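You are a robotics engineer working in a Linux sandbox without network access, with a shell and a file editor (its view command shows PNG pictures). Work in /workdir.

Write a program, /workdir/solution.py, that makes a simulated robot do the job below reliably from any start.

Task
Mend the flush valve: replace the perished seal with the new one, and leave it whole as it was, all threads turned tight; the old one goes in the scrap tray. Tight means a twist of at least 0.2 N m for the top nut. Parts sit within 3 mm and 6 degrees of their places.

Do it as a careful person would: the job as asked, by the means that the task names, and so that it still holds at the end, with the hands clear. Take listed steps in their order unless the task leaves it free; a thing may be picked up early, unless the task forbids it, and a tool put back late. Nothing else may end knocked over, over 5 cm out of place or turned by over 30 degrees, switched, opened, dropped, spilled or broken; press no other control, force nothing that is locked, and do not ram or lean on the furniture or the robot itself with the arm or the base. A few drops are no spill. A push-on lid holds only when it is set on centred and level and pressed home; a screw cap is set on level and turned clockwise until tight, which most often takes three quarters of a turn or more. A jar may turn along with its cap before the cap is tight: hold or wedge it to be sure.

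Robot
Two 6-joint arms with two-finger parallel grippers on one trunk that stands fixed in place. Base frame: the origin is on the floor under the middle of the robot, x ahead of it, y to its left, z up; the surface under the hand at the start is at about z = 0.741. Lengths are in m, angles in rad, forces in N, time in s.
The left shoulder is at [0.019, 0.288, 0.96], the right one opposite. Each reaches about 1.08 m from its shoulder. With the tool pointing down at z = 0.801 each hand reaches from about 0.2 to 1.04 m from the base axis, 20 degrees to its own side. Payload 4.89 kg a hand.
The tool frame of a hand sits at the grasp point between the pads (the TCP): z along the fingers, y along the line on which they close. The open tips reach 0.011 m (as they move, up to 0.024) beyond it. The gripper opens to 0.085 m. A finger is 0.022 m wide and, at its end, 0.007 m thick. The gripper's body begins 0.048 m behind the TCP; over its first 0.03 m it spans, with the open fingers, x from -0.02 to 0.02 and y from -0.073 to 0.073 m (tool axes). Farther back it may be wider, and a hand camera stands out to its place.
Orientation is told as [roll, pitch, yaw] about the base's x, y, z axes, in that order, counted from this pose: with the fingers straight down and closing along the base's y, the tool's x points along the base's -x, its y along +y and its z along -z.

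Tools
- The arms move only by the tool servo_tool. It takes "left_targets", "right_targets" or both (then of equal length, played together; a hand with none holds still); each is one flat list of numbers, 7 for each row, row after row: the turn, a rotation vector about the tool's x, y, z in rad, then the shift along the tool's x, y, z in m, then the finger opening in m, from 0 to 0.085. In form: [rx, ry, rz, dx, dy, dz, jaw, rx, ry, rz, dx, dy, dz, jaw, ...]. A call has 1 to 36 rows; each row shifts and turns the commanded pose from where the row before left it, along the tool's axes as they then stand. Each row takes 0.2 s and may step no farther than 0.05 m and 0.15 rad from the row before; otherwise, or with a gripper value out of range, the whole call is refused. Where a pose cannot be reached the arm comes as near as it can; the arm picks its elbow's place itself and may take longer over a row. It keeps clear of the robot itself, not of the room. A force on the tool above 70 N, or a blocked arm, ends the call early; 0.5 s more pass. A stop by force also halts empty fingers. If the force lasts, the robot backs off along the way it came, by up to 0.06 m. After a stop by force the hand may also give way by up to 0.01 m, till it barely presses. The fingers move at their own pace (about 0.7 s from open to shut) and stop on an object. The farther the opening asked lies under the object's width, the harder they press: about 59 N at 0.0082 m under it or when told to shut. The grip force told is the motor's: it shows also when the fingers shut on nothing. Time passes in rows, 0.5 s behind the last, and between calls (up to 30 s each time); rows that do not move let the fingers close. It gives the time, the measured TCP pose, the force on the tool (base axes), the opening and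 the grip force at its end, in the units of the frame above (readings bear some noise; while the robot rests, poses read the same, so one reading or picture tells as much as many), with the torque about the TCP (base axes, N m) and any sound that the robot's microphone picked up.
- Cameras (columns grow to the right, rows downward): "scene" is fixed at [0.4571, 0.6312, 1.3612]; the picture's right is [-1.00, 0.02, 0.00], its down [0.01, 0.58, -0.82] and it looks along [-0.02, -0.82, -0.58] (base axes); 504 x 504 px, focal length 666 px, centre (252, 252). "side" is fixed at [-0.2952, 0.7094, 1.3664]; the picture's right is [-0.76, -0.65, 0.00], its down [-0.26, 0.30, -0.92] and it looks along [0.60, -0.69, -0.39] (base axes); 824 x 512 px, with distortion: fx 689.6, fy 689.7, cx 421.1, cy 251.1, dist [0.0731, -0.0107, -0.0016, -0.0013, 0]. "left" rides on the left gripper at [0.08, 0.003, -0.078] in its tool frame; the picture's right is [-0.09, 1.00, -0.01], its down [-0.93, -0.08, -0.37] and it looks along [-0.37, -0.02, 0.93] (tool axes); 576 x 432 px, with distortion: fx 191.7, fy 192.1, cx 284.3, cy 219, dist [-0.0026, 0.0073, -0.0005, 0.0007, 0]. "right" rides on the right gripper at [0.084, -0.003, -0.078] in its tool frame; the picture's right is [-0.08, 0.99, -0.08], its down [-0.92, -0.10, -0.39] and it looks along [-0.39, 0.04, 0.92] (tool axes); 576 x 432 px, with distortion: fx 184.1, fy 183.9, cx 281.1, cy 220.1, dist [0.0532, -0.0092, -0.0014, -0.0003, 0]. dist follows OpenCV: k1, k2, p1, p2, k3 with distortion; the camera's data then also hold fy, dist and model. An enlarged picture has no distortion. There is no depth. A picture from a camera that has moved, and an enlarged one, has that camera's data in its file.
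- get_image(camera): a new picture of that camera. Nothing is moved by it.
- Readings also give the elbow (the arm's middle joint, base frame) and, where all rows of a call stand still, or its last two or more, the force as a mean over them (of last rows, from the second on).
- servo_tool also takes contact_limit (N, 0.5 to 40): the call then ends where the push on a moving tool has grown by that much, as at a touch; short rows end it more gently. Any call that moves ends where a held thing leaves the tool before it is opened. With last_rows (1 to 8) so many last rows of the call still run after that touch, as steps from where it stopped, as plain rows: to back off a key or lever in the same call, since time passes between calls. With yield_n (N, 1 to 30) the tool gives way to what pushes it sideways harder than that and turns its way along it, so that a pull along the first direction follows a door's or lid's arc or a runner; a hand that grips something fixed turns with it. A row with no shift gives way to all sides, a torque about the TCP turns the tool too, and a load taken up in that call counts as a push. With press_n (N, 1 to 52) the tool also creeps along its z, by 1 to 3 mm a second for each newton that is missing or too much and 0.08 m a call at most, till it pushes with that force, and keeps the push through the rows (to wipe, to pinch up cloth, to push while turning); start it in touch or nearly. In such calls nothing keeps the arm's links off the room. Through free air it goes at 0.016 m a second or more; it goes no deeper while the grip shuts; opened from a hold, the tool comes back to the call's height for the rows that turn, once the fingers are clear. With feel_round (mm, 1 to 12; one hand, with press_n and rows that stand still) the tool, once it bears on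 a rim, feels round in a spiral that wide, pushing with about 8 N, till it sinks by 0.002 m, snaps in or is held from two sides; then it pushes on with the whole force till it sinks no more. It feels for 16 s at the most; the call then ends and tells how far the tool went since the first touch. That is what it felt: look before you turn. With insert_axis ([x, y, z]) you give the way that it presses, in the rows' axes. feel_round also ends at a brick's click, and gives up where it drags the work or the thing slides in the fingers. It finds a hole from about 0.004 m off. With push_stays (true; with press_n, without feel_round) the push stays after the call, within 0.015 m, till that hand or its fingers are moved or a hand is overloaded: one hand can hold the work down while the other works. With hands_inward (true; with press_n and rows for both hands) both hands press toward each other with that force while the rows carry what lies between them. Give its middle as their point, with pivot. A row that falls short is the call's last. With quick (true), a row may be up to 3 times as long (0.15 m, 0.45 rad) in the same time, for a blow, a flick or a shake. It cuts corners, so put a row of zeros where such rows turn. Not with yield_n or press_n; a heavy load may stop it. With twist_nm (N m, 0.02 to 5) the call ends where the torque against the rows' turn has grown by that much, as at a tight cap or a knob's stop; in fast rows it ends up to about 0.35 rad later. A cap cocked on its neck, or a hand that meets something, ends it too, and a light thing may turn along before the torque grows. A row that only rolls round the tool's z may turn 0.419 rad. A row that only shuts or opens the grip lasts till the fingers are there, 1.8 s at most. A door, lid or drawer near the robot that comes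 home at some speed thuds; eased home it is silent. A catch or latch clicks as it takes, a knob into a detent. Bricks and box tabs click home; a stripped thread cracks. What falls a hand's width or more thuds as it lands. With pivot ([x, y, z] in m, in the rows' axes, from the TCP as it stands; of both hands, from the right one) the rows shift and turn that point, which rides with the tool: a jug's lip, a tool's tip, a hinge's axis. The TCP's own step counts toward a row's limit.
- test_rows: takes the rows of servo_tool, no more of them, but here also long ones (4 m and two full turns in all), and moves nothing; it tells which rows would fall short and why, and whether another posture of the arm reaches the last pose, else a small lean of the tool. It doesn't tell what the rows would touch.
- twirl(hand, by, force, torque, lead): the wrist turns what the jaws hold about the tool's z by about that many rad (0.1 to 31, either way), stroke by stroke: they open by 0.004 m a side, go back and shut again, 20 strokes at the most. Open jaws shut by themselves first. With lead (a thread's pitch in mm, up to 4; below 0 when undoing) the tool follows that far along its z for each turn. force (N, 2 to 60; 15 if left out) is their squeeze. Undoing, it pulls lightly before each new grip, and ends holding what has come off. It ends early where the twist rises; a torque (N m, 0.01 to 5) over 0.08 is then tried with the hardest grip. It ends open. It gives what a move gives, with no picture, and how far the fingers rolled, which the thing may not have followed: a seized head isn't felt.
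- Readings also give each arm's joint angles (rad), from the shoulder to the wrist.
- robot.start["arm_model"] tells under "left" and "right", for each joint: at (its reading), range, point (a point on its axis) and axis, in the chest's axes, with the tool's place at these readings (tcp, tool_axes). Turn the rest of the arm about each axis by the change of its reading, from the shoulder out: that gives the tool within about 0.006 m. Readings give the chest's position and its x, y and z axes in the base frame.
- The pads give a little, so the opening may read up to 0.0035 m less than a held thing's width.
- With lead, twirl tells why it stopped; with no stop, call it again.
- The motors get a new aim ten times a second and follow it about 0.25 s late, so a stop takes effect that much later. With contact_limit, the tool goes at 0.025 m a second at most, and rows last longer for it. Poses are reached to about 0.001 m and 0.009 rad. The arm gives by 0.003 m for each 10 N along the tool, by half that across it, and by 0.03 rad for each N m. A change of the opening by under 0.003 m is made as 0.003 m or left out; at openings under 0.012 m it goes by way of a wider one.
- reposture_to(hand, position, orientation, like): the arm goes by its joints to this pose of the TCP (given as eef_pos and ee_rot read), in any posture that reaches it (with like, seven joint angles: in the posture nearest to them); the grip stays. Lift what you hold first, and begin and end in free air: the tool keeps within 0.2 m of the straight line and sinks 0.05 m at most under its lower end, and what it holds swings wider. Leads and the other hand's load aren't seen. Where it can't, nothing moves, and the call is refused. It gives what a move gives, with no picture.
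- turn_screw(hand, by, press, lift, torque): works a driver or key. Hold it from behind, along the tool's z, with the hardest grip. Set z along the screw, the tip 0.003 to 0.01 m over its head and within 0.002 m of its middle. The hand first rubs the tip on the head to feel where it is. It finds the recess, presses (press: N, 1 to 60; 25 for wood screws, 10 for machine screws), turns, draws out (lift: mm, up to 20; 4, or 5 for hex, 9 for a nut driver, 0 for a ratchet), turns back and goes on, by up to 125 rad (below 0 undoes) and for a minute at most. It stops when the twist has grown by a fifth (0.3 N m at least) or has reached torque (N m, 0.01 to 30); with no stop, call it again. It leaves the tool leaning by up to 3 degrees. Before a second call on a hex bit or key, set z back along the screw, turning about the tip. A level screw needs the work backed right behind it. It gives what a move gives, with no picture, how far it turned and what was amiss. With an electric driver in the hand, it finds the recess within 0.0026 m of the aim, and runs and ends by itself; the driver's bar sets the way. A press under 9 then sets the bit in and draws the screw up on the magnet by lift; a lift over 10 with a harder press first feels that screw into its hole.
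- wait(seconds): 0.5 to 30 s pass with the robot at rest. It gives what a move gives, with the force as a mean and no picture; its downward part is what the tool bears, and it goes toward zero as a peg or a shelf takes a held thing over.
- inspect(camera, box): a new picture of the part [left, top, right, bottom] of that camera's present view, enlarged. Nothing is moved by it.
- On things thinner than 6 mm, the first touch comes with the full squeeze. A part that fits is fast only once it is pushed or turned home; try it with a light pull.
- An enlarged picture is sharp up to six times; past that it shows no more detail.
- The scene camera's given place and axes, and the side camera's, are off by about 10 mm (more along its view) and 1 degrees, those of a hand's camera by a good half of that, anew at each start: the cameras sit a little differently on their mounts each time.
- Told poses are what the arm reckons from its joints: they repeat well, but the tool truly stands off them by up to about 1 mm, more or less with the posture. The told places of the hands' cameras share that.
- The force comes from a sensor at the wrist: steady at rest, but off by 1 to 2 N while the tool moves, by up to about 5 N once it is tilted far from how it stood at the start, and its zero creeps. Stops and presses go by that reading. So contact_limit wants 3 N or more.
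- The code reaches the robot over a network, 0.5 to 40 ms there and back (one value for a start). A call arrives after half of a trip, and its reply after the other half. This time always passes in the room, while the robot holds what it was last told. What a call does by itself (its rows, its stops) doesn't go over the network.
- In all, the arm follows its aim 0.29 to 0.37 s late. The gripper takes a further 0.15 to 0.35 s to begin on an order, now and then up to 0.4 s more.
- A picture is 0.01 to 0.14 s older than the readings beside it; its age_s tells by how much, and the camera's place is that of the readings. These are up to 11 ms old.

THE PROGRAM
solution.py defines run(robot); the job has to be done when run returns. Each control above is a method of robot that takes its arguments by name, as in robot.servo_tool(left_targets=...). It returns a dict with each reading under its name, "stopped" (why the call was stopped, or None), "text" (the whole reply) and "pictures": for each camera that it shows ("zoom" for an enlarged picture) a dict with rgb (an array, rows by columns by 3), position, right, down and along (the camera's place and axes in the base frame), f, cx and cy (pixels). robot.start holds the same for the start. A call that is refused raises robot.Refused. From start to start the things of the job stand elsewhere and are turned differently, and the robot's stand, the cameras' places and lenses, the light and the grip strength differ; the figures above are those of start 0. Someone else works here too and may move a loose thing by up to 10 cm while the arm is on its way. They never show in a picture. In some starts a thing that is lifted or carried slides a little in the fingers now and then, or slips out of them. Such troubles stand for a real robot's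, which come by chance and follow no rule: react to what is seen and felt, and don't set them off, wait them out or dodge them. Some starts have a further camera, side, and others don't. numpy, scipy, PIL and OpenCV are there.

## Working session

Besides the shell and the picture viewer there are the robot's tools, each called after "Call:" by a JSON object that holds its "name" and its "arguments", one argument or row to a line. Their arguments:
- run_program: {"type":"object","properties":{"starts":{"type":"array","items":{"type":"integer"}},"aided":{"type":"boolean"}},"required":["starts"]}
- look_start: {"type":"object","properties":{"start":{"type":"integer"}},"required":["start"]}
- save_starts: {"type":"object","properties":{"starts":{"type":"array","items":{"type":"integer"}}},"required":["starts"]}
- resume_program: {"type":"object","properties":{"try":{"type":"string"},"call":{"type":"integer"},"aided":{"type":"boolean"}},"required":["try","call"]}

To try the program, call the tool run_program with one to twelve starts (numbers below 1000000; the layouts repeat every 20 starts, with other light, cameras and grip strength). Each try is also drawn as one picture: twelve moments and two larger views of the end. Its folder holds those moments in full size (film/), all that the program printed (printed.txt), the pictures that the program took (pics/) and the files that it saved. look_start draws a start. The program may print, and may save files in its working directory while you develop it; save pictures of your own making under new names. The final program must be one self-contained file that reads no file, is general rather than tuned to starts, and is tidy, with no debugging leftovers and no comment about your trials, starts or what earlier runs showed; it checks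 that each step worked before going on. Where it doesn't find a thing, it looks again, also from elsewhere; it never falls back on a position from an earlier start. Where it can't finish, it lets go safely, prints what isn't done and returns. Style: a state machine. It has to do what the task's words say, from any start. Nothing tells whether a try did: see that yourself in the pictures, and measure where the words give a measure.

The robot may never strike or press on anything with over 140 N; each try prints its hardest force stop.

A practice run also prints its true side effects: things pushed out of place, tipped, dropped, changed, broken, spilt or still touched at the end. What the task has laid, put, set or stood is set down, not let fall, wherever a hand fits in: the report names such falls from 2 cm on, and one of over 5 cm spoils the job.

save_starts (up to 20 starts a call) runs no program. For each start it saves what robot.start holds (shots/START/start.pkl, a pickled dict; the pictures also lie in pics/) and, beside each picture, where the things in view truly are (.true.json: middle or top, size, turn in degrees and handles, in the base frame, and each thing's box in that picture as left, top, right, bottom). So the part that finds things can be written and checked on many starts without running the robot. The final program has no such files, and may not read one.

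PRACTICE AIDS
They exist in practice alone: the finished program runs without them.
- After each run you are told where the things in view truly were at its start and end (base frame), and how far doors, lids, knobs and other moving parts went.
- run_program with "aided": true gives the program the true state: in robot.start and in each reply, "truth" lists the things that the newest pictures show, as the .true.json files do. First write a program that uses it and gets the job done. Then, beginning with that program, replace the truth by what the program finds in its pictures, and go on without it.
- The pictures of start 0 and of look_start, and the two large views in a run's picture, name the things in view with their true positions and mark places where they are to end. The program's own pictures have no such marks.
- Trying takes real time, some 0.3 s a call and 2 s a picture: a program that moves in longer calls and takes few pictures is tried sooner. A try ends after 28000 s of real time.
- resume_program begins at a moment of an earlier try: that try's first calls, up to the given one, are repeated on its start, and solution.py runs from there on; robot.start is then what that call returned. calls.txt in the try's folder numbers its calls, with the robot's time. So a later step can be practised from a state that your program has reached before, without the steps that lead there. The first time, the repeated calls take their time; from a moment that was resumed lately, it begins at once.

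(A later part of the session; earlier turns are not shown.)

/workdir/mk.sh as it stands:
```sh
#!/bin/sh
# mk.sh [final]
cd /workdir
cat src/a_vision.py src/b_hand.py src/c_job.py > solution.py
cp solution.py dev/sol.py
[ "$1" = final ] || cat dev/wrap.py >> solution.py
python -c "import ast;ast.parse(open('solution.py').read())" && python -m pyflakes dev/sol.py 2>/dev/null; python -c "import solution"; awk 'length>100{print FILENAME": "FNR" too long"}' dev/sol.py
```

```bash
cd /workdir; sed -n 1,480p src/c_job.py
```

```text
# ---------------------------------------------------------------- the bench

@dataclass(frozen=True)
class Kind:
    """How a part is made and how it is held. Heights count from its foot."""
    colour: str
    patch: float            # height of the middle of what has that colour
    radius: float
    height: float
    seat: float             # how far its foot lies over the valve's foot
    width: float            # where the fingers grip it
    opening: float          # of the jaws on their way to it
    lean: float             # of the hand
    hold: float             # height of the held point
    depth: tuple            # where that point lies in the tool's frame

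    @property
    def hover(self):
        """How far over their hold the fingers are clear of it."""
        return max(0.04, self.height - self.hold + 0.035)


SEAL = Kind("blue", 0.005, 0.028, 0.006, 0.022, 0.055, 0.072, 0.58, 0.003, (0.002, 0, 0.013))
KINDS = {
    "nut": Kind("red", 0.011, 0.015, 0.018, 0.118, 0.0295, 0.045, 0.0, 0.003, (0, 0, 0.0237)),
    "housing": Kind("plain", 0.06, 0.037, 0.11, 0.008, 0.074, WIDE, 0.3, 0.08, (0, 0, 0)),
    "tube": Kind("green", 0.053, 0.025, 0.068, 0.028, 0.022, 0.045, 0.3, 0.058, (0, 0, 0.012)),
    "old seal": replace(SEAL, colour="plain"),
    "new seal": SEAL,
}
FLAT_SEAL = replace(SEAL, lean=0.0, depth=(0, 0, 0.016))
FALLEN = 1.05                       # rad of tilt, from which a part counts as fallen over
TIPPING_LEAN = 0.58                 # of the hand that takes a fallen part to stand it up
SCREWING_LEAN = 0.12                # the most at which the wrist can turn the nut
LEEWAY = 0.011                      # that the hand keeps from other things where it can
ROD_TOP, ROD_WIDTH = 0.128, 0.008
PITCH = 1.25 * MM / (2 * np.pi)     # of the thread, per radian
TRAY_FLOOR = 0.004
STROKE = 5.2                        # of the wrist, in rad
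TIGHT = 0.35                        # N m, with a margin over the 0.2 N m asked for

# Headings in rad, inward from the board's x axis: for handling and from the side.
HANDY, SIDEWAYS = 0.7, 1.45

# Where a hand waits: ahead of the valve and out to its own side.
STANDBY_SITES = (-0.1, 0.3), (0.06, 0.33), (-0.13, 0.37)

# Looks that calibrate a camera: heading, lean, distance back from the valve, height over it.
CALIBRATION_LOOKS = [(0.5, 0.58, 0.03, 0.2), (1.2, 0.6, 0.14, 0.21), (1.6, 0.5, 0.03, 0.2),
                     (2.1, 0.0, 0.03, 0.2), (-0.7, 0.0, 0.03, 0.2), (0.0, 0.4, 0.07, 0.23)]


class Bench:
    """What is known of the things on the board, and the skills to look at and handle them."""

    def __init__(self, robot):
        self.left, self.right = self.hands = Hand(robot, "left"), Hand(robot, "right")
        self.base = None            # the valve's plate; its axes are those of the board
        self.parts = {}             # where each part was last seen or left
        self.tray = None
        self.board_view = None
        self.at_rod = False         # whether the left fingers are round the rod
        self.setbacks = 0           # in the present step
        self.blocked = []           # headings at which the fingers did not get round a part

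    # -- places

    def site(self, x, y, z=0.0):
        return self.base.foot + self.base.axes @ [x, y, z]

    def heading(self, hand, inward):
        return self.base.yaw - hand.sign * inward

    def headings(self, hand, inward):
        """Headings that suit a hand, from the one asked for outward."""
        angles = sorted(inward + np.arange(-16, 17) * 0.2, key=lambda angle: abs(angle - inward))
        return [self.heading(hand, angle) for angle in angles if abs(angle) < 1.75]

    def seated(self, name):
        return replace(self.base, name=name, foot=self.base.at(KINDS[name].seat))

    @property
    def rod_top(self):
        return self.base.at(ROD_TOP)

    def on_rod(self, body):
        return apart(body.foot, self.base.foot) < 0.01 and body.foot[2] < self.rod_top[2] + 0.002

    def stance(self, hand, target, inward, lean, back, height):
        """A pose that faces a target from some way back, at a height over the board."""
        heading = self.heading(hand, inward)
        point = at_height(target, self.base.foot[2] + height) - back * bearing(heading)
        return Pose(point, attitude(heading, lean))

    def watch_post(self, hand):
        """The pose from which a hand watches the valve and leaves room for the other one."""
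        poses = [self.stance(hand, self.base.foot, inward, 0.62, 0.15, 0.19)
                 for inward in np.arange(np.pi / 2 - HANDY, 1.6, 0.05)]
        return next(filter(hand.at_ease, poses), poses[-1])

    def grasp(self, body, heading, extra_lean=0.0):
        """The pose that holds a part. A seal without room under it is taken from above."""
        kind = KINDS[body.name]
        low = body.foot[2] < self.base.foot[2] + 0.007
        if "seal" in body.name and not self.on_rod(body) and (low or self.setbacks):
            kind = FLAT_SEAL
        axes = turn(turn_between(UP, body.axis)) @ attitude(heading, kind.lean + extra_lean)
        return Pose(body.at(kind.hold) - axes @ kind.depth, axes)

    def grasps(self, hand, body, inward):
        """Poses that hold a part; first come handy ones whose jaws close on the level."""
        kind, headings = KINDS[body.name], self.headings(hand, inward)
        if body.name == "old seal" and self.on_rod(body):
            headings = self.headings(hand, SIDEWAYS)[:3]    # both hands fit only face to face
        if body.tilt < FALLEN:
            leans = (0.0,) if "seal" in body.name else (0.0, 0.35)
            poses = [self.grasp(body, heading, lean) for lean in leans for heading in headings]
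            return sorted(poses, key=lambda pose: max(abs(pose.axes[2, 1]), 0.12))
        if body.tilt < np.pi - FALLEN:
            footward = angle_of(-body.axis)
            ways = (footward, TIPPING_LEAN), (footward, 0.0), (footward + np.pi, 0.0)
        else:
            ways = [(heading, TIPPING_LEAN) for heading in headings]
        waist, depth = body.at(max(kind.hold, kind.height / 2)), kind.depth[2] - 0.003
        return [Pose(waist - depth * attitude(*way)[:, 2], attitude(*way)) for way in ways]

    def obstacles(self, but):
        """Middle of the top and radius of each thing, but for one part."""
        things = [(self.base.at(0.136), 0.015), (self.base.at(0.022), 0.025),
                  (self.base.at(0.008), 0.07)]
        things += [(body.at(KINDS[name].height), KINDS[name].radius)
                   for name, body in self.parts.items() if name != but and not self.holder_of(name)]
        if self.tray is not None:
            things.append((self.tray + 0.025 * UP, 0.07))
        return things

    def clearance(self, pose, name, place):
        """How far the hand, as a few balls, keeps from all but a part and what is at its place."""
        half = KINDS[name].opening / 2
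        finger = ((half, 0.01, 0.014), (0.025 + half / 2, -0.025, 0.02),
                  (0.043 + half / 4, -0.055, 0.022))
        balls = np.array([[0.08, 0, -0.078, 0.025], [0, 0, -0.1, 0.04], [0, 0, -0.17, 0.055]]
                         + [[0, side * y, z, size] for side in (-1, 1) for y, z, size in finger])
        middles = pose.place(balls[:, :3])
        return min((np.maximum(apart(middles, top) - radius, middles[:, 2] - top[2])
                    - balls[:, 3]).min()
                   for top, radius in self.obstacles(name) if apart(top, place) > 0.5 * radius)

    def best_pose(self, hand, name, place, poses):
        """Of some poses for handling a part at a place, an early one that is clear and in reach."""
        leeway = LEEWAY + 1.5 * MM * self.setbacks
        lack = np.array([max(0.0, leeway - self.clearance(pose, name, place)) for pose in poses])
        costs = np.arange(len(poses)) + (lack / (1.3 * MM)) ** 2
        for heading in self.blocked:
            costs += [100 * (abs(wrap(pose.heading - heading, np.pi)) < 0.5) for pose in poses]
        for index in np.argsort(costs):
            if hand.reaches(*self.route(hand, poses[index])):
                return poses[index]
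        raise OutOfReach(f"the {hand.side} hand does not reach the place of the {name}")

    def delivery(self, hand, place, headings):
        """The best pose for resting the load on a place."""
        poses = [hand.bringing(place, heading) for heading in headings]
        return self.best_pose(hand, hand.load.name, place, poses)

    def bare_spot(self, name, wish):
        """A place on the bare board, near a wished one, with room for a part."""
        radius, view = KINDS[name].radius, self.board_view.blurred()
        spots = grid(self.base.place(np.array([*wish, 0])), 0.12, 0.01)
        pixels = view.project(spots[:, None] + np.vstack([ring(radius / 2), ring(radius + 0.008)]))
        cluttered = np.where(view.holds(pixels), np.maximum(*foreign(view.sample(pixels))), 0.5)
        cost = apart(spots, spots.mean(0)) + 0.3 * cluttered.mean(1)
        for top, size in self.obstacles(name):
            cost += 5 * np.maximum(0, size + radius + 0.02 - apart(spots, top))
        behind = (self.base.foot - spots) @ self.base.axes[:, 0]
        cost += 5 * np.maximum(0, 0.09 + radius - behind)
        cost += 2 * np.maximum(0, np.abs(apart(spots, self.left.shoulder) - 0.59) - 0.17)
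        return spots[cost.argmin()]

    # -- moving

    def holder_of(self, name):
        return next((hand for hand in self.hands if hand.load and hand.load.name == name), None)

    def other(self, hand):
        return self.right if hand is self.left else self.left

    def route(self, hand, goal):
        """The way to a goal, over everything that stands on the board."""
        here = hand.aim
        if apart(here.point, goal.point) < 0.006 and np.abs(here.axes - goal.axes).max() < 0.1:
            return [goal]
        droop = np.linalg.norm(hand.load.foot) if hand.load else 0.0
        cruise = self.rod_top[2] + max(0.055, droop + 0.018)
        return [Pose(at_height(pose.point, cruise), pose.axes)
                for pose in (here, goal) if pose.point[2] < cruise - 0.002] + [goal]

    def travel(self, hand, goal, warily=False):
        """Go to a goal; warily, the last stretch ends at a touch."""
        *way, _ = self.route(hand, goal)
        if warily:
            hand.move(*way)
            if hand.follow(hand.path([goal], 0.005), contact_limit=4):
                raise Setback(f"the {hand.side} hand met something on its way down")
            way = []
        hand.move(*way, goal, step=0.02 if hand.load else 0.04, rest=2)
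        if np.linalg.norm(hand.pose.point - goal.point) > 0.015:
            raise Setback(f"the {hand.side} hand did not get where it was sent")

    def stand_by(self, hand, busy=None):
        """Take a hand out of the way of work at the valve, or at another place."""
        busy = self.base.foot if busy is None else busy
        goals = [self.stance(hand, self.site(x, y * hand.sign), HANDY, 0.3, 0.0, 0.27)
                 for x, y in STANDBY_SITES]
        for goal in sorted(goals, key=lambda goal: -min(apart(goal.point, busy), 0.2)):
            if np.linalg.norm(hand.aim.point - goal.point) < 0.02:
                return
            if hand.reaches(*self.route(hand, goal)):
                break
        hand.move(*self.route(hand, goal))

    def watch(self, hand):
        self.travel(hand, self.watch_post(hand))

    def make_room(self, hand, place=None):
        self.stand_by(self.other(hand), place)

    # -- looking

    def view_of(self, hand, body, slack):
        view = hand.look(body.clouds(), slack + 0.006)
        view.screens = [finger for each in self.hands if apart(each.pose.point, body.foot) < 0.1
                        for finger in each.fingers_before(view, body.foot)]
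        return view

    def both_views(self, body):
        return [self.view_of(hand, body, 0.01) for hand in self.hands]

    def fit(self, view, guess, slack):
        """Match a part within some slack of a guess, by the plainest pose that will do."""
        middle, swing = guess.at(KINDS[guess.name].height / 2), 30 * slack
        found = match([view], [guess], AXES * slack, [swing * UP] * int(guess.tilt > 0.1), middle)
        if found.support < 0.7:
            tilts = swing * guess.axes.T[:2]
            tilted = match([view], [guess], AXES * slack, tilts, middle, rounds=4)
            if tilted.support > max(0.6, found.support + 0.15):
                found = tilted
        mounted, under = self.on_rod(found.body), found.body.underside
        ground = self.seated(guess.name).foot[2] if mounted else self.base.foot[2]
        if under[2] < ground + 0.0025 and not (mounted and guess.name == "nut"):
            resting = found.body.moved(view.cast(view.project(under), ground) - under)
            resting = match([view], [resting], LEVEL * 0.004)
            if resting.support > found.support - 0.2 or under[2] < ground - 0.018:
                found = resting
        if guess.name == "old seal":
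            holed = mounted or shows_hole(view, found.body, SEAL.height)
            found.support *= holed and shows_brown(view, found.body)
        return found

    def detailed(self, view, body):
        """A matched part, put right by what its outline does not tell."""
        if body.name == "nut" and not self.on_rod(body):
            return right_way_round(view, body)
        return self.centred([view], body)

    def recognise(self, hand, guess, slack=0.012):
        """The part as it lies within some slack of a guess, or None."""
        view = self.view_of(hand, guess, slack)
        found = self.fit(view, guess, slack)
        if found.support < (0.6 if slack > 0.005 else 0.4):
            return None
        return self.detailed(view, found.body)

    @staticmethod
    def centred(views, body):
        """The body itself, or the tube's own middle: the float lies loose round it."""
        if body.name != "tube":
            return body
        bare = replace(body, name="bare tube")
        return replace(match(views, [bare], LEVEL * 0.003, rounds=2).body, name="tube")

    def lookouts(self, hand, target):
        """Take the hand to one place after another from which it sees round a target."""
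        for look in ((HANDY, 0.2, 0.01, 0.23), (1.5, 0.2, 0.06, 0.28), (0.0, 0.2, 0.04, 0.28),
                     (HANDY, 0.3, 0.15, 0.35)):
            pose = self.stance(hand, target, *look)
            if hand.reaches(*self.route(hand, pose)):
                self.travel(hand, pose)
                yield hand.look()

    def leads(self, view, last):
        """For each place where a wide view hints at a lost part, the ways it may lie there."""
        name, kind, seat = last.name, KINDS[last.name], self.seated(last.name)
        if apart(last.foot, seat.foot) < 0.05:
            top = min(last.foot[2], self.rod_top[2])
            heights = np.linspace(top, max(seat.foot[2], top - 0.045), 4)
            on_rod = [replace(seat, foot=at_height(seat.foot, z)) for z in heights]
            yield on_rod if "seal" in name else [seat]
        points = grid(self.base.at(kind.patch), 0.42, 0.004)
        if kind.colour == "plain":
            others = [part for part in self.parts.values() if part.name != name]
            view.screens = clouds_of([*others, self.seated("new seal")])
        points = points[view.shows(points) & ((points - seat.foot) @ seat.axes[:, 0] < 0.13)]
        if not len(points):
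            return
        if name == "old seal":
            scores = roundness(view, points, 1.2 * kind.radius)
        else:
            scores = patchiness(view, points, kind.colour, kind.width / 2)
        for spot in best_spots(points, scores, 0.02, 4):
            standing = last.upright().moved(spot - last.upright().at(kind.patch))
            tilt = 0.55 if "seal" in name else np.pi / 2
            raised = view.cast(view.project(spot), self.base.at(kind.radius * np.sin(tilt))[2])
            yield [standing, *(standing.moved(raised - spot, fall, spot) for fall in ring(tilt, 8))]

    def search(self, hand, last):
        """Find a part that is not where it was last seen."""
        best, part = 0.55, None
        for target in (last.foot, self.base.foot):
            self.make_room(hand, target)
            for wide in self.lookouts(hand, target):
                for guesses in self.leads(wide, last):
                    view = hand.look(clouds_of(guesses), 0.026)
                    for guess in guesses:
                        found = self.fit(view, guess, 0.02)
                        merit = found.support - 0.05 * (found.body.tilt > 0.001)
                        if merit > best:
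                            best, part = merit, self.detailed(view, found.body)
                    if best > 0.72:
                        return part
        if not part:
            raise Setback(f"the {last.name} is nowhere to be seen")
        return part

    def find_tray(self, hand):
        known = [] if self.tray is None else [self.tray]
        for target in known + [self.site(0, -0.2), self.site(0, 0.2)]:
            for view in self.lookouts(hand, target):
                found = see_tray(view, target)
                if found is not None and apart(found, self.base.foot) > 0.09:
                    self.tray = found
                    return
        raise Setback("the scrap tray is nowhere to be seen")

    def review_load(self, hand, views):
        """Measure anew how the load lies in the fingers."""
        pose, body = hand.pose, hand.held
        x, y, z = pose.axes.T
        pivot = body.at(KINDS[body.name].hold)
        for slack in (0.004, 0.014):
            found = match(views, [body], [slack * x, 0.002 * y, slack * z],
                          [20 * slack * y, 0.03 * bearing(pose.heading)], pivot)
            if found.support > 0.75:
                break
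        if found.support < 0.5:
            raise Setback(f"the {body.name} does not show in the fingers")
        hand.held = self.centred(views, found.body)

    def check_base(self, hand):
        """See that the bare base still sits flat between its battens, and just where."""
        bodies = [self.base, replace(self.base, name="rod")]
        view = hand.look(clouds_of(bodies))
        found = match([view], bodies, AXES * 0.003, LEVEL * 0.03)
        if found.support < 0.6 or found.body.tilt > 0.04:
            raise Setback("the valve's base does not sit flat in its place")

    # -- handling

    def approach(self, hand, name, inward=HANDY):
        """Bring the open fingers round a part, looking again on the way."""
        hover, hand.jaw = KINDS[name].hover, KINDS[name].opening
        for _ in range(4):
            part = self.parts[name]
            self.make_room(hand, part.foot)
            pose = self.best_pose(hand, name, part.foot, self.grasps(hand, part, inward))
            cramped = self.clearance(pose, name, part.foot) < LEEWAY
            self.travel(hand, pose.raised(hover), warily=cramped)
            seen = self.recognise(hand, part)
            self.parts[name] = seen or self.search(hand, part)
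            if seen and seen.axis @ part.axis > 0.98:
                break
        else:
            raise Setback(f"the {name} does not show from close by")
        goal = pose.following(part, seen)
        hand.settle(goal.raised(hover))
        if hand.feel(-hover * UP) and hand.pose.point[2] > goal.point[2] + 0.003:
            self.blocked.append(goal.heading)
            raise Setback(f"the fingers met something on their way to the {name}")
        self.blocked.clear()
        seen = self.recognise(hand, seen, 0.005)
        self.parts[name] = seen or self.parts[name]
        if not seen or seen.axis @ part.axis < 0.9:
            raise Setback(f"the {name} does not lie between the fingers as it should")
        hand.settle(pose.following(part, seen))

    def take(self, hand, name, inward):
        """Grip a part with a hand or, if that does not reach, with the other. Tells which."""
        try:
            self.approach(hand, name, inward)
        except OutOfReach:
            hand = self.other(hand)
            self.approach(hand, name, inward)
        hand.shut(KINDS[name].width * self.base.scale)
        hand.held = self.parts[name]
        return hand

    def pick(self, hand, name, inward=HANDY):
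        """Take a part. One that lies far off or has fallen over is first stood on open ground."""
        for _ in range(5):
            taker = self.holder_of(name) or self.take(hand, name, inward)
            lean = taker.upright_lean
            workable = abs(lean) < SCREWING_LEAN if name == "nut" else -0.7 < lean < MAX_LEAN
            if taker is hand and workable:
                return
            if self.on_rod(taker.held):
                self.leave(taker, taker.held)
                break
            spot = self.bare_spot(name, (-0.12, 0.17 if taker is self.left else 0.0))
            self.set_down(taker, spot, SIDEWAYS if -1.9 < lean < -MAX_LEAN else -SIDEWAYS)
        raise Setback(f"the {hand.side} hand does not get the {name} upright")

    def lift_off(self, hand):
        """Raise the load straight up until it clears the rod."""
        hand.lift(max(0.0, self.rod_top[2] + 0.018 - hand.held.foot[2]), step=0.012)

    def set_down(self, hand, spot, inward=HANDY):
        """Lower the load onto a spot until it, or the fingers, touch, and let go."""
        self.make_room(hand, spot)
        pose = self.delivery(hand, spot, self.headings(hand, inward))
        self.travel(hand, pose.raised(0.045))
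        self.review_load(hand, [self.view_of(hand, hand.held, 0.012)])
        self.travel(hand, hand.bringing(spot + 0.04 * UP, pose.heading))
        touched = hand.feel(-0.046 * UP)
        part = hand.held if hand.held.tilt > FALLEN else hand.held.upright()
        tips = hand.pose.place(np.array([[x, 0, tip_reach(hand.gap)] for x in (-0.011, 0.011)]))
        if not touched or min(part.underside[2], *tips[:, 2]) > spot[2] + 0.007:
            raise Setback(f"the {part.name} did not come down on its spot")
        self.leave(hand, part.moved((spot - part.underside) * UP))

    def leave(self, hand, body):
        """Let go of a part that now stands, and rise until the fingers clear it."""
        kind = KINDS[body.name]
        self.parts[body.name] = body
        hand.let_go(min(kind.opening, hand.gap + 0.012))
        hand.lift(kind.hover, step=0.02)

    def offer(self, heading=None):
        """Hold the left hand's load upright just over the rod, as both cameras see it."""
        hand, post = self.left, self.watch_post(self.right)
        if apart(hand.held.foot, self.base.foot) > 0.01:
            self.make_room(hand)
        if heading is None:
            across = self.heading(hand, 0) - post.heading + np.pi / 2
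            seat = self.seated(hand.load.name).foot
            heading = self.delivery(hand, seat, self.headings(hand, across)[:9]).heading
        self.travel(hand, hand.bringing(self.rod_top + 0.018 * UP, heading))
        self.travel(self.right, post)
        for _ in range(4):
            views = [hand.look(clouds_of([hand.held, self.base])),
                     self.right.look([*hand.held.clouds(), self.rod_top], 0.02)]
            for view in views:
                view.screens = hand.fingers_before(view, hand.held.foot)
            self.review_load(hand, views)
            self.track_base(views)
            before = hand.held
            hand.settle(hand.bringing(self.rod_top + 0.008 * UP, heading))
            if apart(before.foot, self.rod_top) < 0.003 and before.tilt < 0.04:
                return
        raise Setback(f"the {hand.load.name} does not line up with the rod")

    def track_base(self, views):
        """The base has some play between its battens, so its rod is looked for each time."""
        load = self.left.held
        stack = [part for name, part in self.parts.items()
                 if self.on_rod(part) and name != load.name]
        plate = match(views, [self.base], LEVEL * 0.003, screens=clouds_of([load, *stack])).body
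        rod = replace(plate, name="rod end")
        rod = match(views, [rod], LEVEL * 0.0015, screens=load.clouds(), spacing=0.7 * MM).body
```

```bash
cd /workdir; sed -n 480,940p src/c_job.py
```

```text
        rod = match(views, [rod], LEVEL * 0.0015, screens=load.clouds(), spacing=0.7 * MM).body
        self.base = replace(self.base, foot=rod.foot)

    def lower_over_rod(self, hand):
        """Lower the load to its seat and let go; where it catches, try again close by."""
        seat = self.seated(hand.load.name)
        start, home = hand.pose, seat.foot[2] + 0.0022
        for offset in np.vstack([np.zeros(3), ring(1.4 * MM, 6), ring(2.8 * MM, 10)]):
            if offset.any():
                hand.lift(0.003)
                hand.settle(Pose(at_height(start.point + offset, hand.pose.point[2]), start.axes))
            hand.feel((seat.foot[2] - 0.005 - hand.held.foot[2]) * UP, force=6)
            if hand.held.foot[2] > home and not offset.any():
                self.review_load(hand, self.both_views(hand.held))
            if hand.held.foot[2] < home:
                self.leave(hand, hand.held.upright())
                return
        raise Setback(f"the {seat.name} does not go down to its seat")

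    def slide_seal(self, hand, height, holder=None):
        """Slide the held seal along the rod, which it hugs, until its foot is at a height."""
        sliding, sense = False, np.sign(height - hand.held.foot[2])
        for _ in range(14):
            before = hand.held.foot[2]
            way = sense * (height - before)
            if way < 0.002:
                return
            if abs(hand.push) > 58:
                break
            if holder:
                holder.press(np.clip(8 - hand.push, 25, 58))
            stride = way - 0.005 if sliding else min(0.008, (64 - abs(hand.push)) * GIVE)
            stride = min(way, max(stride, 0.003))
            hand.lift(sense * stride, step=0.006)
            sliding = abs(hand.held.foot[2] - before) > 0.6 * stride
        raise Setback(f"the {hand.load.name} does not slide along the rod")

    def hold_rod(self, height):
        """Grip the rod from the side with the left hand's fingertips."""
        hand = self.left
        heading = self.heading(hand, SIDEWAYS)
        axes = attitude(heading, 0.85)
        pose = Pose(at_height(self.base.foot, height) - 0.021 * axes[:, 2], axes)
        before = pose.shifted(-0.045 * bearing(heading))
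        hand.jaw = 0.022
        self.travel(hand, before)
        hand.settle(before)
        self.at_rod = True
        if hand.feel(pose.point - before.point, force=6):
            raise Setback("the fingers met something on their way to the rod")
        hand.settle(pose)
        hand.shut(ROD_WIDTH * self.base.scale)

    def release_rod(self):
        hand = self.left
        if hand.grips():
            hand.press(0)
        hand.let_go(0.017)
        hand.move(hand.aim.shifted(-0.045 * bearing(hand.aim.heading)), step=0.02)
        self.at_rod = False

    def nut_lifts_off(self, hand):
        """Raise the gripped nut a little; if the valve hangs on it, put it down again."""
        start, housing = hand.aim, self.seated("housing")
        for _ in range(3):
            hand.lift(0.003)
            if hand.push < -1.0:
                break
        else:
            view = self.view_of(hand, housing, 0.012)
            found = match([view], [housing], AXES * [0.002, 0.002, 0.011])
            if found.body.foot[2] < housing.foot[2] + 0.004:
                return True
        hand.move(start, step=0.004)
        return False

    def reach_nut(self):
        """Bring the left fingers round the nut. Tells whether it sits on the rod."""
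        hand = self.left
        self.approach(hand, "nut", self.heading(hand, 0) - hand.neutral(self.base.foot))
        return self.on_rod(self.parts["nut"]) and self.parts["nut"].tilt < FALLEN

    def regrip_nut(self, hand, roll):
        """Open, roll the wrist to this far clockwise of its middle and grip the nut again."""
        nut = self.seated("nut")
        nut = nut.moved(max(0.0, self.parts["nut"].foot[2] - nut.foot[2]) * UP)
        heading = hand.neutral(nut.foot) - roll
        hand.let_go(0.04)
        hand.roll(wrap(hand.aim.heading - hand.neutral(nut.foot)) + roll, hand.aim.point)
        hand.settle(self.grasp(nut, heading))
        hand.shut(KINDS["nut"].width * nut.scale)

    def turn_nut(self, hand, angle, **limit):
        """Turn the gripped nut clockwise along its thread. Tells whether the limit ended it."""
        middle = hand.neutral(self.base.foot)
        before = wrap(hand.pose.heading - middle)
        axis = hand.aim.place(hand.load.foot) if hand.load else hand.aim.point
        stopped = hand.roll(angle, axis, -PITCH * angle, **limit)
        turned = before - wrap(hand.pose.heading - middle)
        self.parts["nut"] = self.parts["nut"].moved(-PITCH * turned * UP)
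        return stopped


# ---------------------------------------------------------------- the job

class State(Enum):
    """The steps of the job in their order; each has a method of its name."""
    FIND_VALVE = "find the valve"
    MEASURE_VALVE = "measure the valve"
    SURVEY_BOARD = "find the new seal and the scrap tray"
    UNSCREW_NUT = "unscrew the nut"
    PARK_NUT = "set the nut aside"
    PARK_HOUSING = "take off the housing"
    PARK_TUBE = "take off the tube and the float"
    PULL_SEAL = "pull off the old seal"
    SCRAP_SEAL = "put the old seal in the scrap tray"
    START_SEAL = "start the new seal on the rod"
    SEAT_SEAL = "push the new seal home"
    FIT_TUBE = "put back the tube and the float"
    FIT_HOUSING = "put back the housing"
    START_NUT = "start the nut on its thread"
    ALIGN_HOUSING = "turn the housing as it was"
    TIGHTEN_NUT = "tighten the nut"
    INSPECT = "inspect the work"

    @property
    def successor(self):
        states = [*State, None]
        return states[states.index(self) + 1]

    @property
    def essential(self):
        """Tell whether the later steps build on this one."""
        return self not in (State.SCRAP_SEAL, State.ALIGN_HOUSING)


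class Job(Bench):
    """The state machine: a state that meets a setback is tried again from a safe pose."""

    ATTEMPTS = 9

    def __init__(self, robot):
        super().__init__(robot)
        self.refused = robot.Refused
        self.first_yaws = {}        # how each part was turned in the whole valve

    def run(self):
        state, undone = State.FIND_VALVE, list(State)
        while state:
            if self.attempt(state):
                undone.remove(state)
                state = state.successor
            else:
                self.give_up()
                state = None if state.essential else state.successor
        if undone:
            print("Not done: " + "; ".join(state.value for state in undone))
        else:
            print("The valve is mended and the old seal is in the scrap tray.")

    def attempt(self, state):
        self.setbacks = 0
        while self.setbacks < self.ATTEMPTS:
            try:
                if self.setbacks:
                    self.recover()
                getattr(self, state.name.lower())()
                return True
            except (Setback, self.refused) as setback:
                print(f"Setback while trying to {state.value}: {setback}")
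                self.setbacks += 1
        return False

    def recover(self):
        """Take the strain off, draw empty hands back and look for what has left the fingers."""
        lost = []
        for hand in reversed(self.hands):
            load, hand.load = hand.load, None
            hand.follow([hand.aim], rest=3)
            hand.load = load
            if load and not hand.grips():
                lost.append((hand, load.name))
                self.parts[load.name] = hand.held.upright()
                hand.let_go(KINDS[load.name].opening)
            if hand.load and self.on_rod(hand.held):
                hand.press(0)
        if self.at_rod:
            self.release_rod()
        for hand in self.hands:
            if self.base and not hand.load:
                hand.let_go(hand.gap + 0.012 if hand.grips() else hand.jaw)
                hand.aim = hand.pose
                self.stand_by(hand)
        for hand, name in lost:
            self.parts[name] = self.search(hand, self.parts[name])

    def give_up(self):
        """Set down what is held and take the hands clear, as far as that goes."""
        for hand in self.hands:
            with suppress(Setback, self.refused):
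                self.recover()
                if hand.load and not self.on_rod(hand.held):
                    self.set_down(hand, self.bare_spot(hand.load.name, (-0.13, 0.0)))
            if hand.load:
                with suppress(Setback, self.refused):
                    hand.feel((self.base.foot[2] - 0.02 - hand.held.foot[2]) * UP)
                with suppress(Setback, self.refused):
                    self.leave(hand, hand.held)
        with suppress(Setback, self.refused):
            self.recover()

    # -- finding

    def find_valve(self):
        for point in (None, (0.45, 0.15), (0.65, 0.15), (0.35, 0.3)):
            for hand in self.hands:
                view = hand.first_view
                if point:
                    place = np.array([point[0], point[1] * hand.sign, TABLE_Z + 0.36])
                    hand.move(Pose(place, attitude(-0.5 * hand.sign, 0.2)), rest=2)
                    view = hand.look()
                for spot in valve_spots(view)[:2]:
                    close = hand.look([spot, spot + 0.14 * UP], 0.09)
                    plate = see_valve(close, spot)
                    if plate:
                        foot = close.cast(close.project(plate.foot), spot[2])
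                        self.base = replace(plate.upright(), foot=foot)
                        return
        raise Setback("the valve is nowhere to be seen")

    def measure_valve(self):
        """Look at the valve from several sides; that gives its size and the cameras' errors."""
        sightings = {hand: self.sightings_of(hand) for hand in reversed(self.hands)}
        results = calibrate([sightings[hand] for hand in self.hands])
        (base, mount_error), (other, _) = results
        if np.linalg.norm(base.foot - other.foot) > 0.006 or abs(base.scale - 1) > 0.15:
            raise Setback("the two cameras disagree about the valve")
        views = [view.corrected(mount_error) for view, _ in sightings[self.left]]
        self.base = base
        for hand, (plate, mount_error) in zip(self.hands, results):
            hand.mount_error, hand.bias = mount_error, base.foot - plate.foot
            hand.aim = hand.pose
        self.parts = {name: self.seated(name) for name in KINDS if name != "new seal"}
        self.parts["nut"] = match(views, [self.parts["nut"]], [0.005 * UP]).body
        self.parts["housing"] = see_pillars(views, self.parts["housing"])
        self.first_yaws = {name: part.yaw for name, part in self.parts.items()}

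    def sightings_of(self, hand):
        self.make_room(hand)
        sights, foot = [], self.base.foot
        for look in CALIBRATION_LOOKS:
            pose = self.stance(hand, foot, *look)
            wrist = pose.place(-WRIST_LINKS[1] * UP)
            excess = max(0.0, apart(wrist, hand.shoulder) - 0.84)
            pose = pose.shifted(excess * bearing(angle_of(hand.shoulder - wrist)))
            if len(sights) < 5 and hand.reaches(pose):
                self.travel(hand, pose)
                view = hand.look([foot + ring(0.065), foot + ring(0.03) + 0.13 * UP], 0.025)
                plate = see_valve(view, foot)
                if plate:
                    sights.append((view, plate))
        if len(sights) < 4:
            raise Setback(f"the {hand.side} camera does not show the valve well")
        return sights

    def survey_board(self):
        self.stand_by(self.left)
        self.find_tray(self.right)
        self.stand_by(self.right)
        self.board_view = self.left.look()
        guess = replace(self.base, name="new seal", foot=2 * self.base.foot - self.tray)
        self.parts["new seal"] = self.search(self.left, guess)

    # -- stripping

    def unscrew_nut(self):
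        hand = self.left
        if not hand.load and not self.reach_nut():
            return
        for _ in range(14):
            self.regrip_nut(hand, STROKE / 2)
            self.turn_nut(hand, -STROKE)
            hand.held = self.parts["nut"]
            if self.nut_lifts_off(hand):
                return
        raise Setback("the nut does not come off")

    def park(self, name, wish):
        hand = self.left
        self.pick(hand, name)
        self.lift_off(hand)
        if name == "nut":
            hand.roll(wrap(hand.aim.heading - hand.neutral(hand.aim.point)), hand.aim.point)
        self.set_down(hand, self.bare_spot(name, wish))
        part = self.parts[name]
        self.parts[name] = self.recognise(hand, part) or self.search(hand, part)

    def park_nut(self):
        self.park("nut", (-0.12, -0.13))

    def park_housing(self):
        self.park("housing", (-0.14, 0.0))

    def park_tube(self):
        self.park("tube", (-0.135, 0.16))

    def pull_seal(self):
        """The base lies loose, so the left hand holds the rod: over the seal, then under it."""
        hand, top = self.right, self.rod_top[2]
        self.pick(hand, "old seal", SIDEWAYS)
        for hold, height in ((top - 0.012, top - 0.034),
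                             (self.seated("old seal").foot[2] + 0.014, top + 0.02)):
            if self.on_rod(hand.held) and hand.held.foot[2] < height - 0.004:
                self.hold_rod(hold)
                self.slide_seal(hand, height, holder=self.left)
                hand.press(0)
                self.release_rod()
        self.watch(self.left)
        self.check_base(self.left)

    def scrap_seal(self):
        hand = self.right
        self.make_room(hand)
        if hand.load or not self.seal_in_tray():
            self.pick(hand, "old seal")
            self.find_tray(hand)
            self.set_down(hand, self.tray + TRAY_FLOOR * UP)
            if not self.seal_in_tray():
                raise Setback("the old seal does not lie in the tray")

    def seal_in_tray(self):
        hand, seal = self.right, self.parts["old seal"]
        self.find_tray(hand)
        seal = self.parts["old seal"] = self.recognise(hand, seal, 0.02) or self.search(hand, seal)
        return apart(seal.foot, self.tray) < 0.045

    # -- building up

    def check_seated(self, name):
        """See with both cameras that a part sits in its place."""
        for hand in self.hands:
            self.watch(hand)
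        views = self.both_views(self.parts[name])
        found = match(views, [self.parts[name]], AXES * 0.006, LEVEL * 0.05)
        self.parts[name] = self.centred(views, found.body).upright()
        off = np.abs(self.parts[name].foot - self.seated(name).foot)
        if found.support < 0.5 or found.body.tilt > 0.07 or any(off > [0.004, 0.004, 0.0025]):
            raise Setback(f"the {name} does not sit in its place")

    def start_seal(self):
        """Start the seal on the rod; unless the grip will clear the rod all the way, let go."""
        hand = self.left
        self.pick(hand, "new seal")
        if self.on_rod(hand.held):
            on_axis = at_height(self.rod_top, hand.held.foot[2])
            hand.move(hand.bringing(on_axis, hand.pose.heading), step=0.002, rest=2)
        else:
            self.offer()
            hand.tare += hand.push
            hand.feel(-0.012 * UP)
        self.slide_seal(hand, self.rod_top[2] - 0.025)
        slid = np.linalg.norm(hand.load.at(SEAL.hold) - SEAL.depth)
        if slid > 0.003 or abs(hand.pose.lean - SEAL.lean) > 0.1:
            hand.press(0)
            self.leave(hand, hand.held.upright())

    def seat_seal(self):
        hand = self.left
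        self.pick(hand, "new seal")
        self.slide_seal(hand, self.seated("new seal").foot[2] + 0.002)
        hand.feel(-0.012 * UP, force=10)
        hand.press(0)
        self.leave(hand, hand.held.upright())
        self.check_seated("new seal")

    def turned(self, part):
        return wrap(part.yaw - self.first_yaws[part.name])

    def put_back(self, name):
        """Put a part over the rod turned as it was, or else by whole quarter turns more."""
        hand, handy = self.left, self.heading(self.left, HANDY)
        self.pick(hand, name, HANDY - self.turned(self.parts[name]))
        self.lift_off(hand)
        swing = wrap(hand.pose.heading - self.turned(hand.held) - handy)
        self.offer(handy + (swing if abs(swing) < 1.0 else wrap(swing, np.pi / 2)))
        self.lower_over_rod(hand)
        self.check_seated(name)

    def fit_tube(self):
        self.put_back("tube")

    def fit_housing(self):
        self.put_back("housing")

    def start_nut(self):
        hand = self.left
        self.pick(hand, "nut")
        if not self.on_rod(hand.held) or self.nut_lifts_off(hand):
            self.lift_off(hand)
            self.offer()
            if abs(hand.upright_lean) > SCREWING_LEAN:
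                raise Setback("the nut has turned in the fingers")
            self.make_room(hand)
            back = wrap(hand.aim.heading - hand.neutral(self.base.foot)) - STROKE / 2
            hand.roll(back, hand.aim.place(hand.load.foot))
            hand.tare += hand.push
            if not hand.feel(-0.016 * UP):
                raise Setback("the nut did not meet the rod")
            hand.lift(-0.0015)
            self.turn_nut(hand, STROKE, twist_nm=0.15)
            if self.nut_lifts_off(hand):
                raise Setback("the nut did not take the thread")
        self.leave(hand, hand.held.upright())

    def align_housing(self):
        """Turn the housing under the loose nut until its pillars stand as they did."""
        hand, seat = self.left, self.seated("housing")
        pose = self.best_pose(hand, "housing", seat.foot, [
            Pose(seat.at(0.098), attitude(heading, 0)) for heading in self.headings(hand, HANDY)])
        for _ in range(4):
            self.travel(hand, pose.raised(0.07))
            self.watch(self.right)
            housing = see_pillars([self.view_of(self.right, seat, 0.004)], seat)
            error = wrap(self.turned(housing), np.pi / 2)
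            if abs(error) < 0.045:
                return
            hand.set_jaw(WIDE)
            hand.settle(pose.raised(0.03))
            if hand.feel(-0.03 * UP):
                raise Setback("the fingers met something on their way to the housing")
            hand.settle(pose)
            hand.shut(KINDS["housing"].width * seat.scale)
            hand.roll(error, hand.aim.point, rest=1, twist_nm=0.2)
            hand.let_go(WIDE)
            hand.lift(0.07, step=0.02)
        raise Setback("the housing does not turn as it should")

    def tighten_nut(self):
        hand = self.left
        if not self.reach_nut():
            raise Setback("the nut is not on the rod")
        for _ in range(14):
            self.regrip_nut(hand, -STROKE / 2)
            slack = hand.twist
            if self.turn_nut(hand, STROKE - 0.3, twist_nm=0.1):
                for _ in range(10):
                    self.turn_nut(hand, 0.05, rest=1)
                    if hand.twist - slack > TIGHT:
                        self.leave(hand, self.seated("nut"))
                        return
        raise Setback("the nut does not come tight")

    def inspect(self):
        self.check_seated("nut")
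        self.scrap_seal()
        self.stand_by(self.right)


def run(robot):
    Job(robot).run()
```

```bash
cd /workdir; cat dev/vt.py; cat dev/wrap.py | head -120; ls runs | tail -8; cat inj.sh
```

```text
import sys,json,glob,time,pickle; sys.path.insert(0,'/workdir'); sys.path.insert(0,'/workdir/dev')
from sol import *
import sol
from mont import mont
np.set_printoptions(precision=2,suppress=True,linewidth=180)
import re,functools
@functools.lru_cache
def picmap(run):
    ns=[int(x) for x in re.findall(r'^(\d+) pic',open('/workdir/runs/%s/log.txt'%run).read(),re.M)]
    return dict(zip(ns,[f for f in sorted(glob.glob('/workdir/runs/%s/pics/*.png'%run),key=lambda f:int(f.split('/')[-1].split('_')[0])) if '/000_' not in f][-len(ns):]))
def load(run,n):
    f=picmap(run)[int(n)] if '_' in run else glob.glob('/workdir/runs/%s*/pics/%03d_*.png'%(run,int(n)))[0]; d=json.load(open(f[:-3]+'json')); d['rgb']=cv2.imread(f)[...,::-1]; return View(d)
def draw(v,bodies=(),screens=(),k=1):
    im=cv2.resize(np.clip(255*(v.rgb/255)**0.75,0,255).astype(np.uint8),None,fx=k,fy=k,interpolation=cv2.INTER_CUBIC)
    for p in (Outline(v,bodies,screens).pixels if bodies else []): cv2.circle(im,tuple(np.round(((p+0.5)*k-0.5)*16).astype(int).tolist()),20,(0,255,255),-1,cv2.LINE_AA,4)
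    return np.ascontiguousarray(im[::-1,::-1])
I=np.eye(3)
def matches(run):
    """yields (n, who, views, before, after) with corrected views"""
    pics=sorted(picmap(run))
    for n,who,vs,a,b in pickle.load(open('/workdir/runs/%s/matches.pkl'%run,'rb')):
        def views(n=n,vs=vs):
            out=[]
            for m,(o,ax,sc) in zip([p for p in pics if p<=n][-len(vs):],vs):
                v=load(run,m); v.origin,v.axes,v.screens=o,ax,sc; out.append(v)
            return out
        yield n,who,views,[Body(*x) for x in a],[Body(*x) for x in b]


# ================= dev only: logging (never feeds back into the program)
import time as _time, traceback as _tb, pickle as _pk
_NAMES={'nut':'top nut','housing':'valve housing','tube':'lift tube','bare tube':'lift tube','float':'valve float','old seal':'perished seal','new seal':'new seal','plate':'flush valve base','rod':'flush valve base','rod end':'flush valve base'}
_H={'nut':.009,'housing':.055,'tube':.034,'bare tube':.034,'old seal':.003,'new seal':.003,'plate':.064,'rod':.064,'rod end':.064,'float':.019}
class _L:
    f=None; T={}; n=0; seen={}; clock=0
def _log(*a):
    if _L.f is None: _L.f=open('log.txt','w')
    print(*a,file=_L.f); _L.f.flush()
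def _v(x,k=1000,d=1): return '['+' '.join('%.*f'%(d,k*a) for a in x)+']'
def _err(b):
    t=_L.T.get(_NAMES[b.name])
    return '' if t is None else 'ERR'+_v(b.at(_H[b.name])-np.array(t['centre']))+' ttilt %s'%t['tilt']
class _Robot:
    def __init__(s,r): s.r=r; s.start=r.start; s.Refused=r.Refused; s.up(r.start)
    def up(s,r):
        out=[]
        for t in r.get('truth',[]) or []:
            _L.T[t['name']]=t
            if 'centre' in t and t['name'] in (*_NAMES.values(),'scrap tray'):
                k=(np.array(t['centre']),t.get('yaw',0),t.get('tilt',0)); o=_L.seen.get(t['name'])
                if o is None or abs(o[0]-k[0]).max()>0.0015 or abs(o[1]-k[1])>2 or abs(o[2]-k[2])>1:
                    _L.seen[t['name']]=k; out.append('{%s %s y%d t%d}'%(t['name'][-7:],_v(k[0],d=0),k[1],k[2]))
        return out
    def __getattr__(s,name):
        def call(**k):
            _L.n+=1
            r=getattr(s.r,name)(**k); ch=s.up(r)
            if name=='servo_tool':
                h='left' if 'left_targets' in k else 'right'; _L.clock=r['clock']
                who=[f.name for f in _tb.extract_stack()[-7:-2] if f.name not in('move','run','_w','follow')][-2:]
                _log(_L.n,h[0],'/'.join(who),'t%.0f'%r['clock'],_v(r[h+'_eef_pos']),'F'+_v(r.get(h+'_mean force',r[h+'_wrist_force']),1),'M%.2f'%r[h+'_wrist_torque'][2],'g%.1f'%(1000*r[h+'_finger_gap']),
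                     'TOUCH' if 'was asked' in (r['stopped'] or '') else 'TWIST' if 'amount asked' in (r['stopped'] or '') else 'LEFT' if 'left the tool' in (r['stopped'] or '') else r['stopped'] or '','SHORT'*('out of reach' in r['text']),
                     *[l for l in r['text'].split('\n') if not l.startswith(('left','right','chest','clock','taken','stopped','hardest','stops so'))],*ch)
            elif name=='test_rows':
                if 'every row' not in r['text']: _log(_L.n,'test',r['text'][:150])
            else: _log(_L.n,'pic',k.get('camera'),*ch)
            return r
        return call
_match0=match
def match(views,bodies,*a,**k):
    m=_match0(views,bodies,*a,**k)
    who=_tb.extract_stack()[-2].name
    if who not in('fit_valve','<genexpr>') and (m.support>0.55 or 'search' not in [f.name for f in _tb.extract_stack()[-4:]]): _log('   match',who,m.body.name,'sup %.2f'%m.support,'d'+_v(m.body.foot-bodies[0].foot),'tilt %.1f'%np.degrees(m.body.tilt),_err(m.body))
    _L.matches.append((_L.n,who,[(v.origin,v.axes,v.screens) for v in views],[(b.name,b.foot,b.axes,b.scale) for b in bodies],[(b.name,b.foot,b.axes,b.scale) for b in m.bodies])) if who not in('fit_valve','<genexpr>') else 0
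    return m
_L.matches=[]
_see0=see_valve
def see_valve(v,g):
    b=_see0(v,g); _log('   see_valve',b and _v(b.foot)); return b
_cal0=calibrate
def calibrate(s):
    r=_cal0(s)
    for b,m in r: _log('   calib',_v(b.foot),'scale %.4f yaw %.1f'%(b.scale,np.degrees(angle_of(b.axes[:,0]))),_v(m),_err(b))
    if 'valve housing' in _L.T: _log('   true scale',_L.T['valve housing']['size'][2]/.11)
    return r
_tray0=see_tray
def see_tray(v,n):
    p=_tray0(v,n); t=_L.T.get('scrap tray'); _log('   tray',None if p is None else (_v(p),t and 'ERR'+_v((p-t['centre'])[:2]))); return p
_pil0=see_pillars
def see_pillars(v,h):
    b=_pil0(v,h); _log('   pillars %.1f'%np.degrees(angle_of(b.axes[:,0])),_L.T.get('valve housing',{}).get('yaw')); return b
def _wrapstate(n):
    f=getattr(Job,n)
    def _w(s):
        _log('==',n,'t%.0f'%_L.clock,'real %.0f'%(_time.time()-_L.t0))
        try: return f(s)
        except Exception as e: _log('!! SETBACK',repr(e)); raise
    setattr(Job,n,_w)
for _n in [s.name.lower() for s in State]+['recover','give_up']: _wrapstate(_n)
def run(robot):
    _L.t0=_time.time()
    try: Job(_Robot(robot)).run()
    finally:
        _pk.dump(_L.matches,open('matches.pkl','wb')); _log('== end t%.0f real %.0f'%(_L.clock,_time.time()-_L.t0))
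022_start52
022_start53
022_start54
022_start55
023_start52
023_start54
023_start55
023_start56
#!/bin/sh
# inj.sh SEED "PLAN dict"
cd /workdir; ./mk.sh; printf '\nSEED=%s\nPLAN=%s\n' "$1" "$2" >> solution.py; cat dev/inject.py >> solution.py; python -c "import solution"
```

```bash
cd /workdir; grep -n "SETBACK\|^==\|INJ" runs/023_start54/log.txt | cut -c1-160 | head -50; grep -n "tube" runs/023_start54/log.txt | cut -c1-170 | tail -40
```

```text
1:== find_valve t0 real 0
4:== measure_valve t0 real 2
47:== survey_board t40 real 54
67:== unscrew_nut t49 real 66
119:== park_nut t131 real 284
133:== park_housing t148 real 313
156:== park_tube t173 real 354
184:== pull_seal t198 real 406
234:== scrap_seal t268 real 600
252:== start_seal t286 real 627
277:!! SETBACK Setback('INJECTED')
278:== recover t314 real 662
301:== start_seal t327 real 675
329:== seat_seal t360 real 729
348:!! SETBACK Setback('INJECTED')
349:== recover t387 real 783
363:== seat_seal t399 real 804
386:== fit_tube t423 real 851
407:!! SETBACK Setback('INJECTED')
408:== recover t446 real 885
465:== fit_tube t482 real 935
666:!! SETBACK Setback('the tube does not show from close by')
667:== recover t622 real 1140
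673:== fit_tube t629 real 1146
716:!! SETBACK Setback('the tube is nowhere to be seen')
717:== recover t659 real 1192
723:== fit_tube t667 real 1197
808:!! SETBACK Setback('the tube is nowhere to be seen')
809:== recover t733 real 1293
815:== fit_tube t742 real 1298
857:!! SETBACK Setback('the tube is nowhere to be seen')
858:== recover t776 real 1345
864:== fit_tube t784 real 1351
908:!! SETBACK Setback('the tube is nowhere to be seen')
909:== recover t820 real 1400
915:== fit_tube t828 real 1406
960:!! SETBACK Setback('the tube is nowhere to be seen')
961:== recover t862 real 1452
967:== fit_tube t870 real 1458
1138:!! SETBACK Setback('the tube does not show from close by')
1139:== recover t1002 real 1651
1145:== fit_tube t1010 real 1657
1230:!! SETBACK Setback('the tube is nowhere to be seen')
1231:== give_up t1072 real 1745
1232:== recover t1072 real 1745
1238:== recover t1079 real 1750
1243:== recover t1084 real 1754
1248:== end t1089 real 1758
1037:   match fit tube sup 0.61 d[-16.3 25.3 26.9] tilt 31.5 ERR[10.6 -0.9 32.6] ttilt 90
1042:   match fit tube sup 0.62 d[-12.6 3.8 -7.0] tilt 90.0 ERR[3.2 2.4 -4.9] ttilt 90
1043:   match fit tube sup 0.57 d[-0.3 -0.9 0.0] tilt 90.0 ERR[1.5 -0.4 2.0] ttilt 90
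1050:   match fit tube sup 0.55 d[32.9 14.4 1.7] tilt 90.0 ERR[-5.9 17.3 3.8] ttilt 90
1051:   match fit tube sup 0.56 d[-0.4 -0.1 0.0] tilt 90.0 ERR[-5.9 16.9 2.0] ttilt 90
1054:   match fit tube sup 0.40 d[-0.1 -0.9 1.4] tilt 31.5 ERR[6.8 -3.5 34.0] ttilt 90
1055:   match fit tube sup 0.34 d[1.7 2.1 12.4] tilt 36.6 ERR[5.4 -5.1 43.5] ttilt 90
1076:   match fit tube sup 0.57 d[11.8 13.5 8.0] tilt 90.0 ERR[-1.0 -0.5 10.1] ttilt 90
1077:   match fit tube sup 0.60 d[11.4 13.3 11.9] tilt 99.9 ERR[-1.0 -0.0 8.5] ttilt 90
1081:   match fit tube sup 0.57 d[-15.8 24.3 22.5] tilt 30.0 ERR[10.5 -1.6 28.7] ttilt 90
1086:   match fit tube sup 0.61 d[-14.4 2.6 -5.4] tilt 90.0 ERR[2.2 1.5 -3.3] ttilt 90
1087:   match fit tube sup 0.69 d[-0.2 -0.7 0.0] tilt 90.0 ERR[0.9 -0.7 2.0] ttilt 90
1096:   match fit tube sup 0.51 d[-1.0 -0.8 -1.0] tilt 90.0 ERR[1.0 -0.6 1.0] ttilt 90
1097:   match fit tube sup 0.51 d[-1.0 -0.7 -0.6] tilt 90.3 ERR[1.0 -0.5 1.2] ttilt 90
1098:   match fit tube sup 0.51 d[0.0 -0.0 0.0] tilt 90.0 ERR[1.0 -0.3 2.0] ttilt 90
1108:   match fit tube sup 0.64 d[-13.2 6.7 -7.4] tilt 16.9 ERR[2.9 -3.1 1.6] ttilt 90
1109:   match fit tube sup 0.66 d[-1.2 1.1 0.0] tilt 16.9 ERR[2.1 4.5 14.8] ttilt 90
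1122:   match fit tube sup 0.57 d[12.2 13.7 6.7] tilt 90.0 ERR[-0.6 -0.3 8.7] ttilt 90
1130:   match fit tube sup 0.58 d[-13.6 3.4 -7.2] tilt 90.0 ERR[2.8 2.3 -5.1] ttilt 90
1131:   match fit tube sup 0.59 d[-12.8 3.4 -4.6] tilt 91.7 ERR[2.9 2.1 -3.5] ttilt 90
1132:   match fit tube sup 0.63 d[-0.4 -0.9 0.0] tilt 90.0 ERR[1.0 -0.7 2.1] ttilt 90
1138:!! SETBACK Setback('the tube does not show from close by')
1145:== fit_tube t1010 real 1657
1148:   match fit tube sup 0.40 d[2.2 -3.7 -11.0] tilt 16.9 ERR[5.3 1.4 3.8] ttilt 90
1149:   match fit tube sup 0.45 d[3.8 -5.5 -10.5] tilt 7.1 ERR[2.6 4.2 5.4] ttilt 90
1150:   match fit tube sup 0.35 d[-3.7 1.5 0.0] tilt 16.9 ERR[-1.2 5.1 14.8] ttilt 90
1154:   match fit tube sup 0.63 d[-4.8 15.1 -13.6] tilt 21.6 ERR[2.3 -6.3 -5.4] ttilt 90
1166:   match fit tube sup 0.55 d[-10.1 1.1 -9.5] tilt 87.9 ERR[-3.4 15.6 -6.2] ttilt 90
1173:   match fit tube sup 0.61 d[12.5 13.8 4.3] tilt 90.0 ERR[-0.5 -0.1 6.3] ttilt 90
1174:   match fit tube sup 0.59 d[15.8 14.2 -8.3] tilt 78.7 ERR[1.0 0.3 -0.1] ttilt 90
1175:   match centred bare tube sup 0.61 d[0.1 -0.1 0.0] tilt 90.0 ERR[-0.4 -0.2 6.3] ttilt 90
1183:   match fit tube sup 0.57 d[17.7 15.5 -7.2] tilt 86.2 ERR[1.1 0.9 -3.1] ttilt 90
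1191:   match fit tube sup 0.49 d[1.9 -0.0 -5.4] tilt 90.0 ERR[1.0 -0.5 1.0] ttilt 90
1192:   match fit tube sup 0.50 d[1.9 0.1 -5.1] tilt 90.2 ERR[1.0 -0.4 1.1] ttilt 90
1193:   match fit tube sup 0.47 d[0.2 0.0 0.0] tilt 90.0 ERR[1.1 -0.1 2.1] ttilt 90
1207:   match fit tube sup 0.60 d[17.7 16.2 -3.6] tilt 24.1 ERR[6.4 -9.0 4.1] ttilt 90
1218:   match fit tube sup 0.60 d[-19.9 -1.2 -0.6] tilt 90.0 ERR[1.4 0.7 1.4] ttilt 90
1219:   match fit tube sup 0.57 d[-0.0 -0.1 0.0] tilt 90.0 ERR[1.5 0.7 2.0] ttilt 90
1224:   match fit tube sup 0.57 d[-13.1 3.5 -7.2] tilt 90.0 ERR[2.9 2.5 -5.2] ttilt 90
1230:!! SETBACK Setback('the tube is nowhere to be seen')
```

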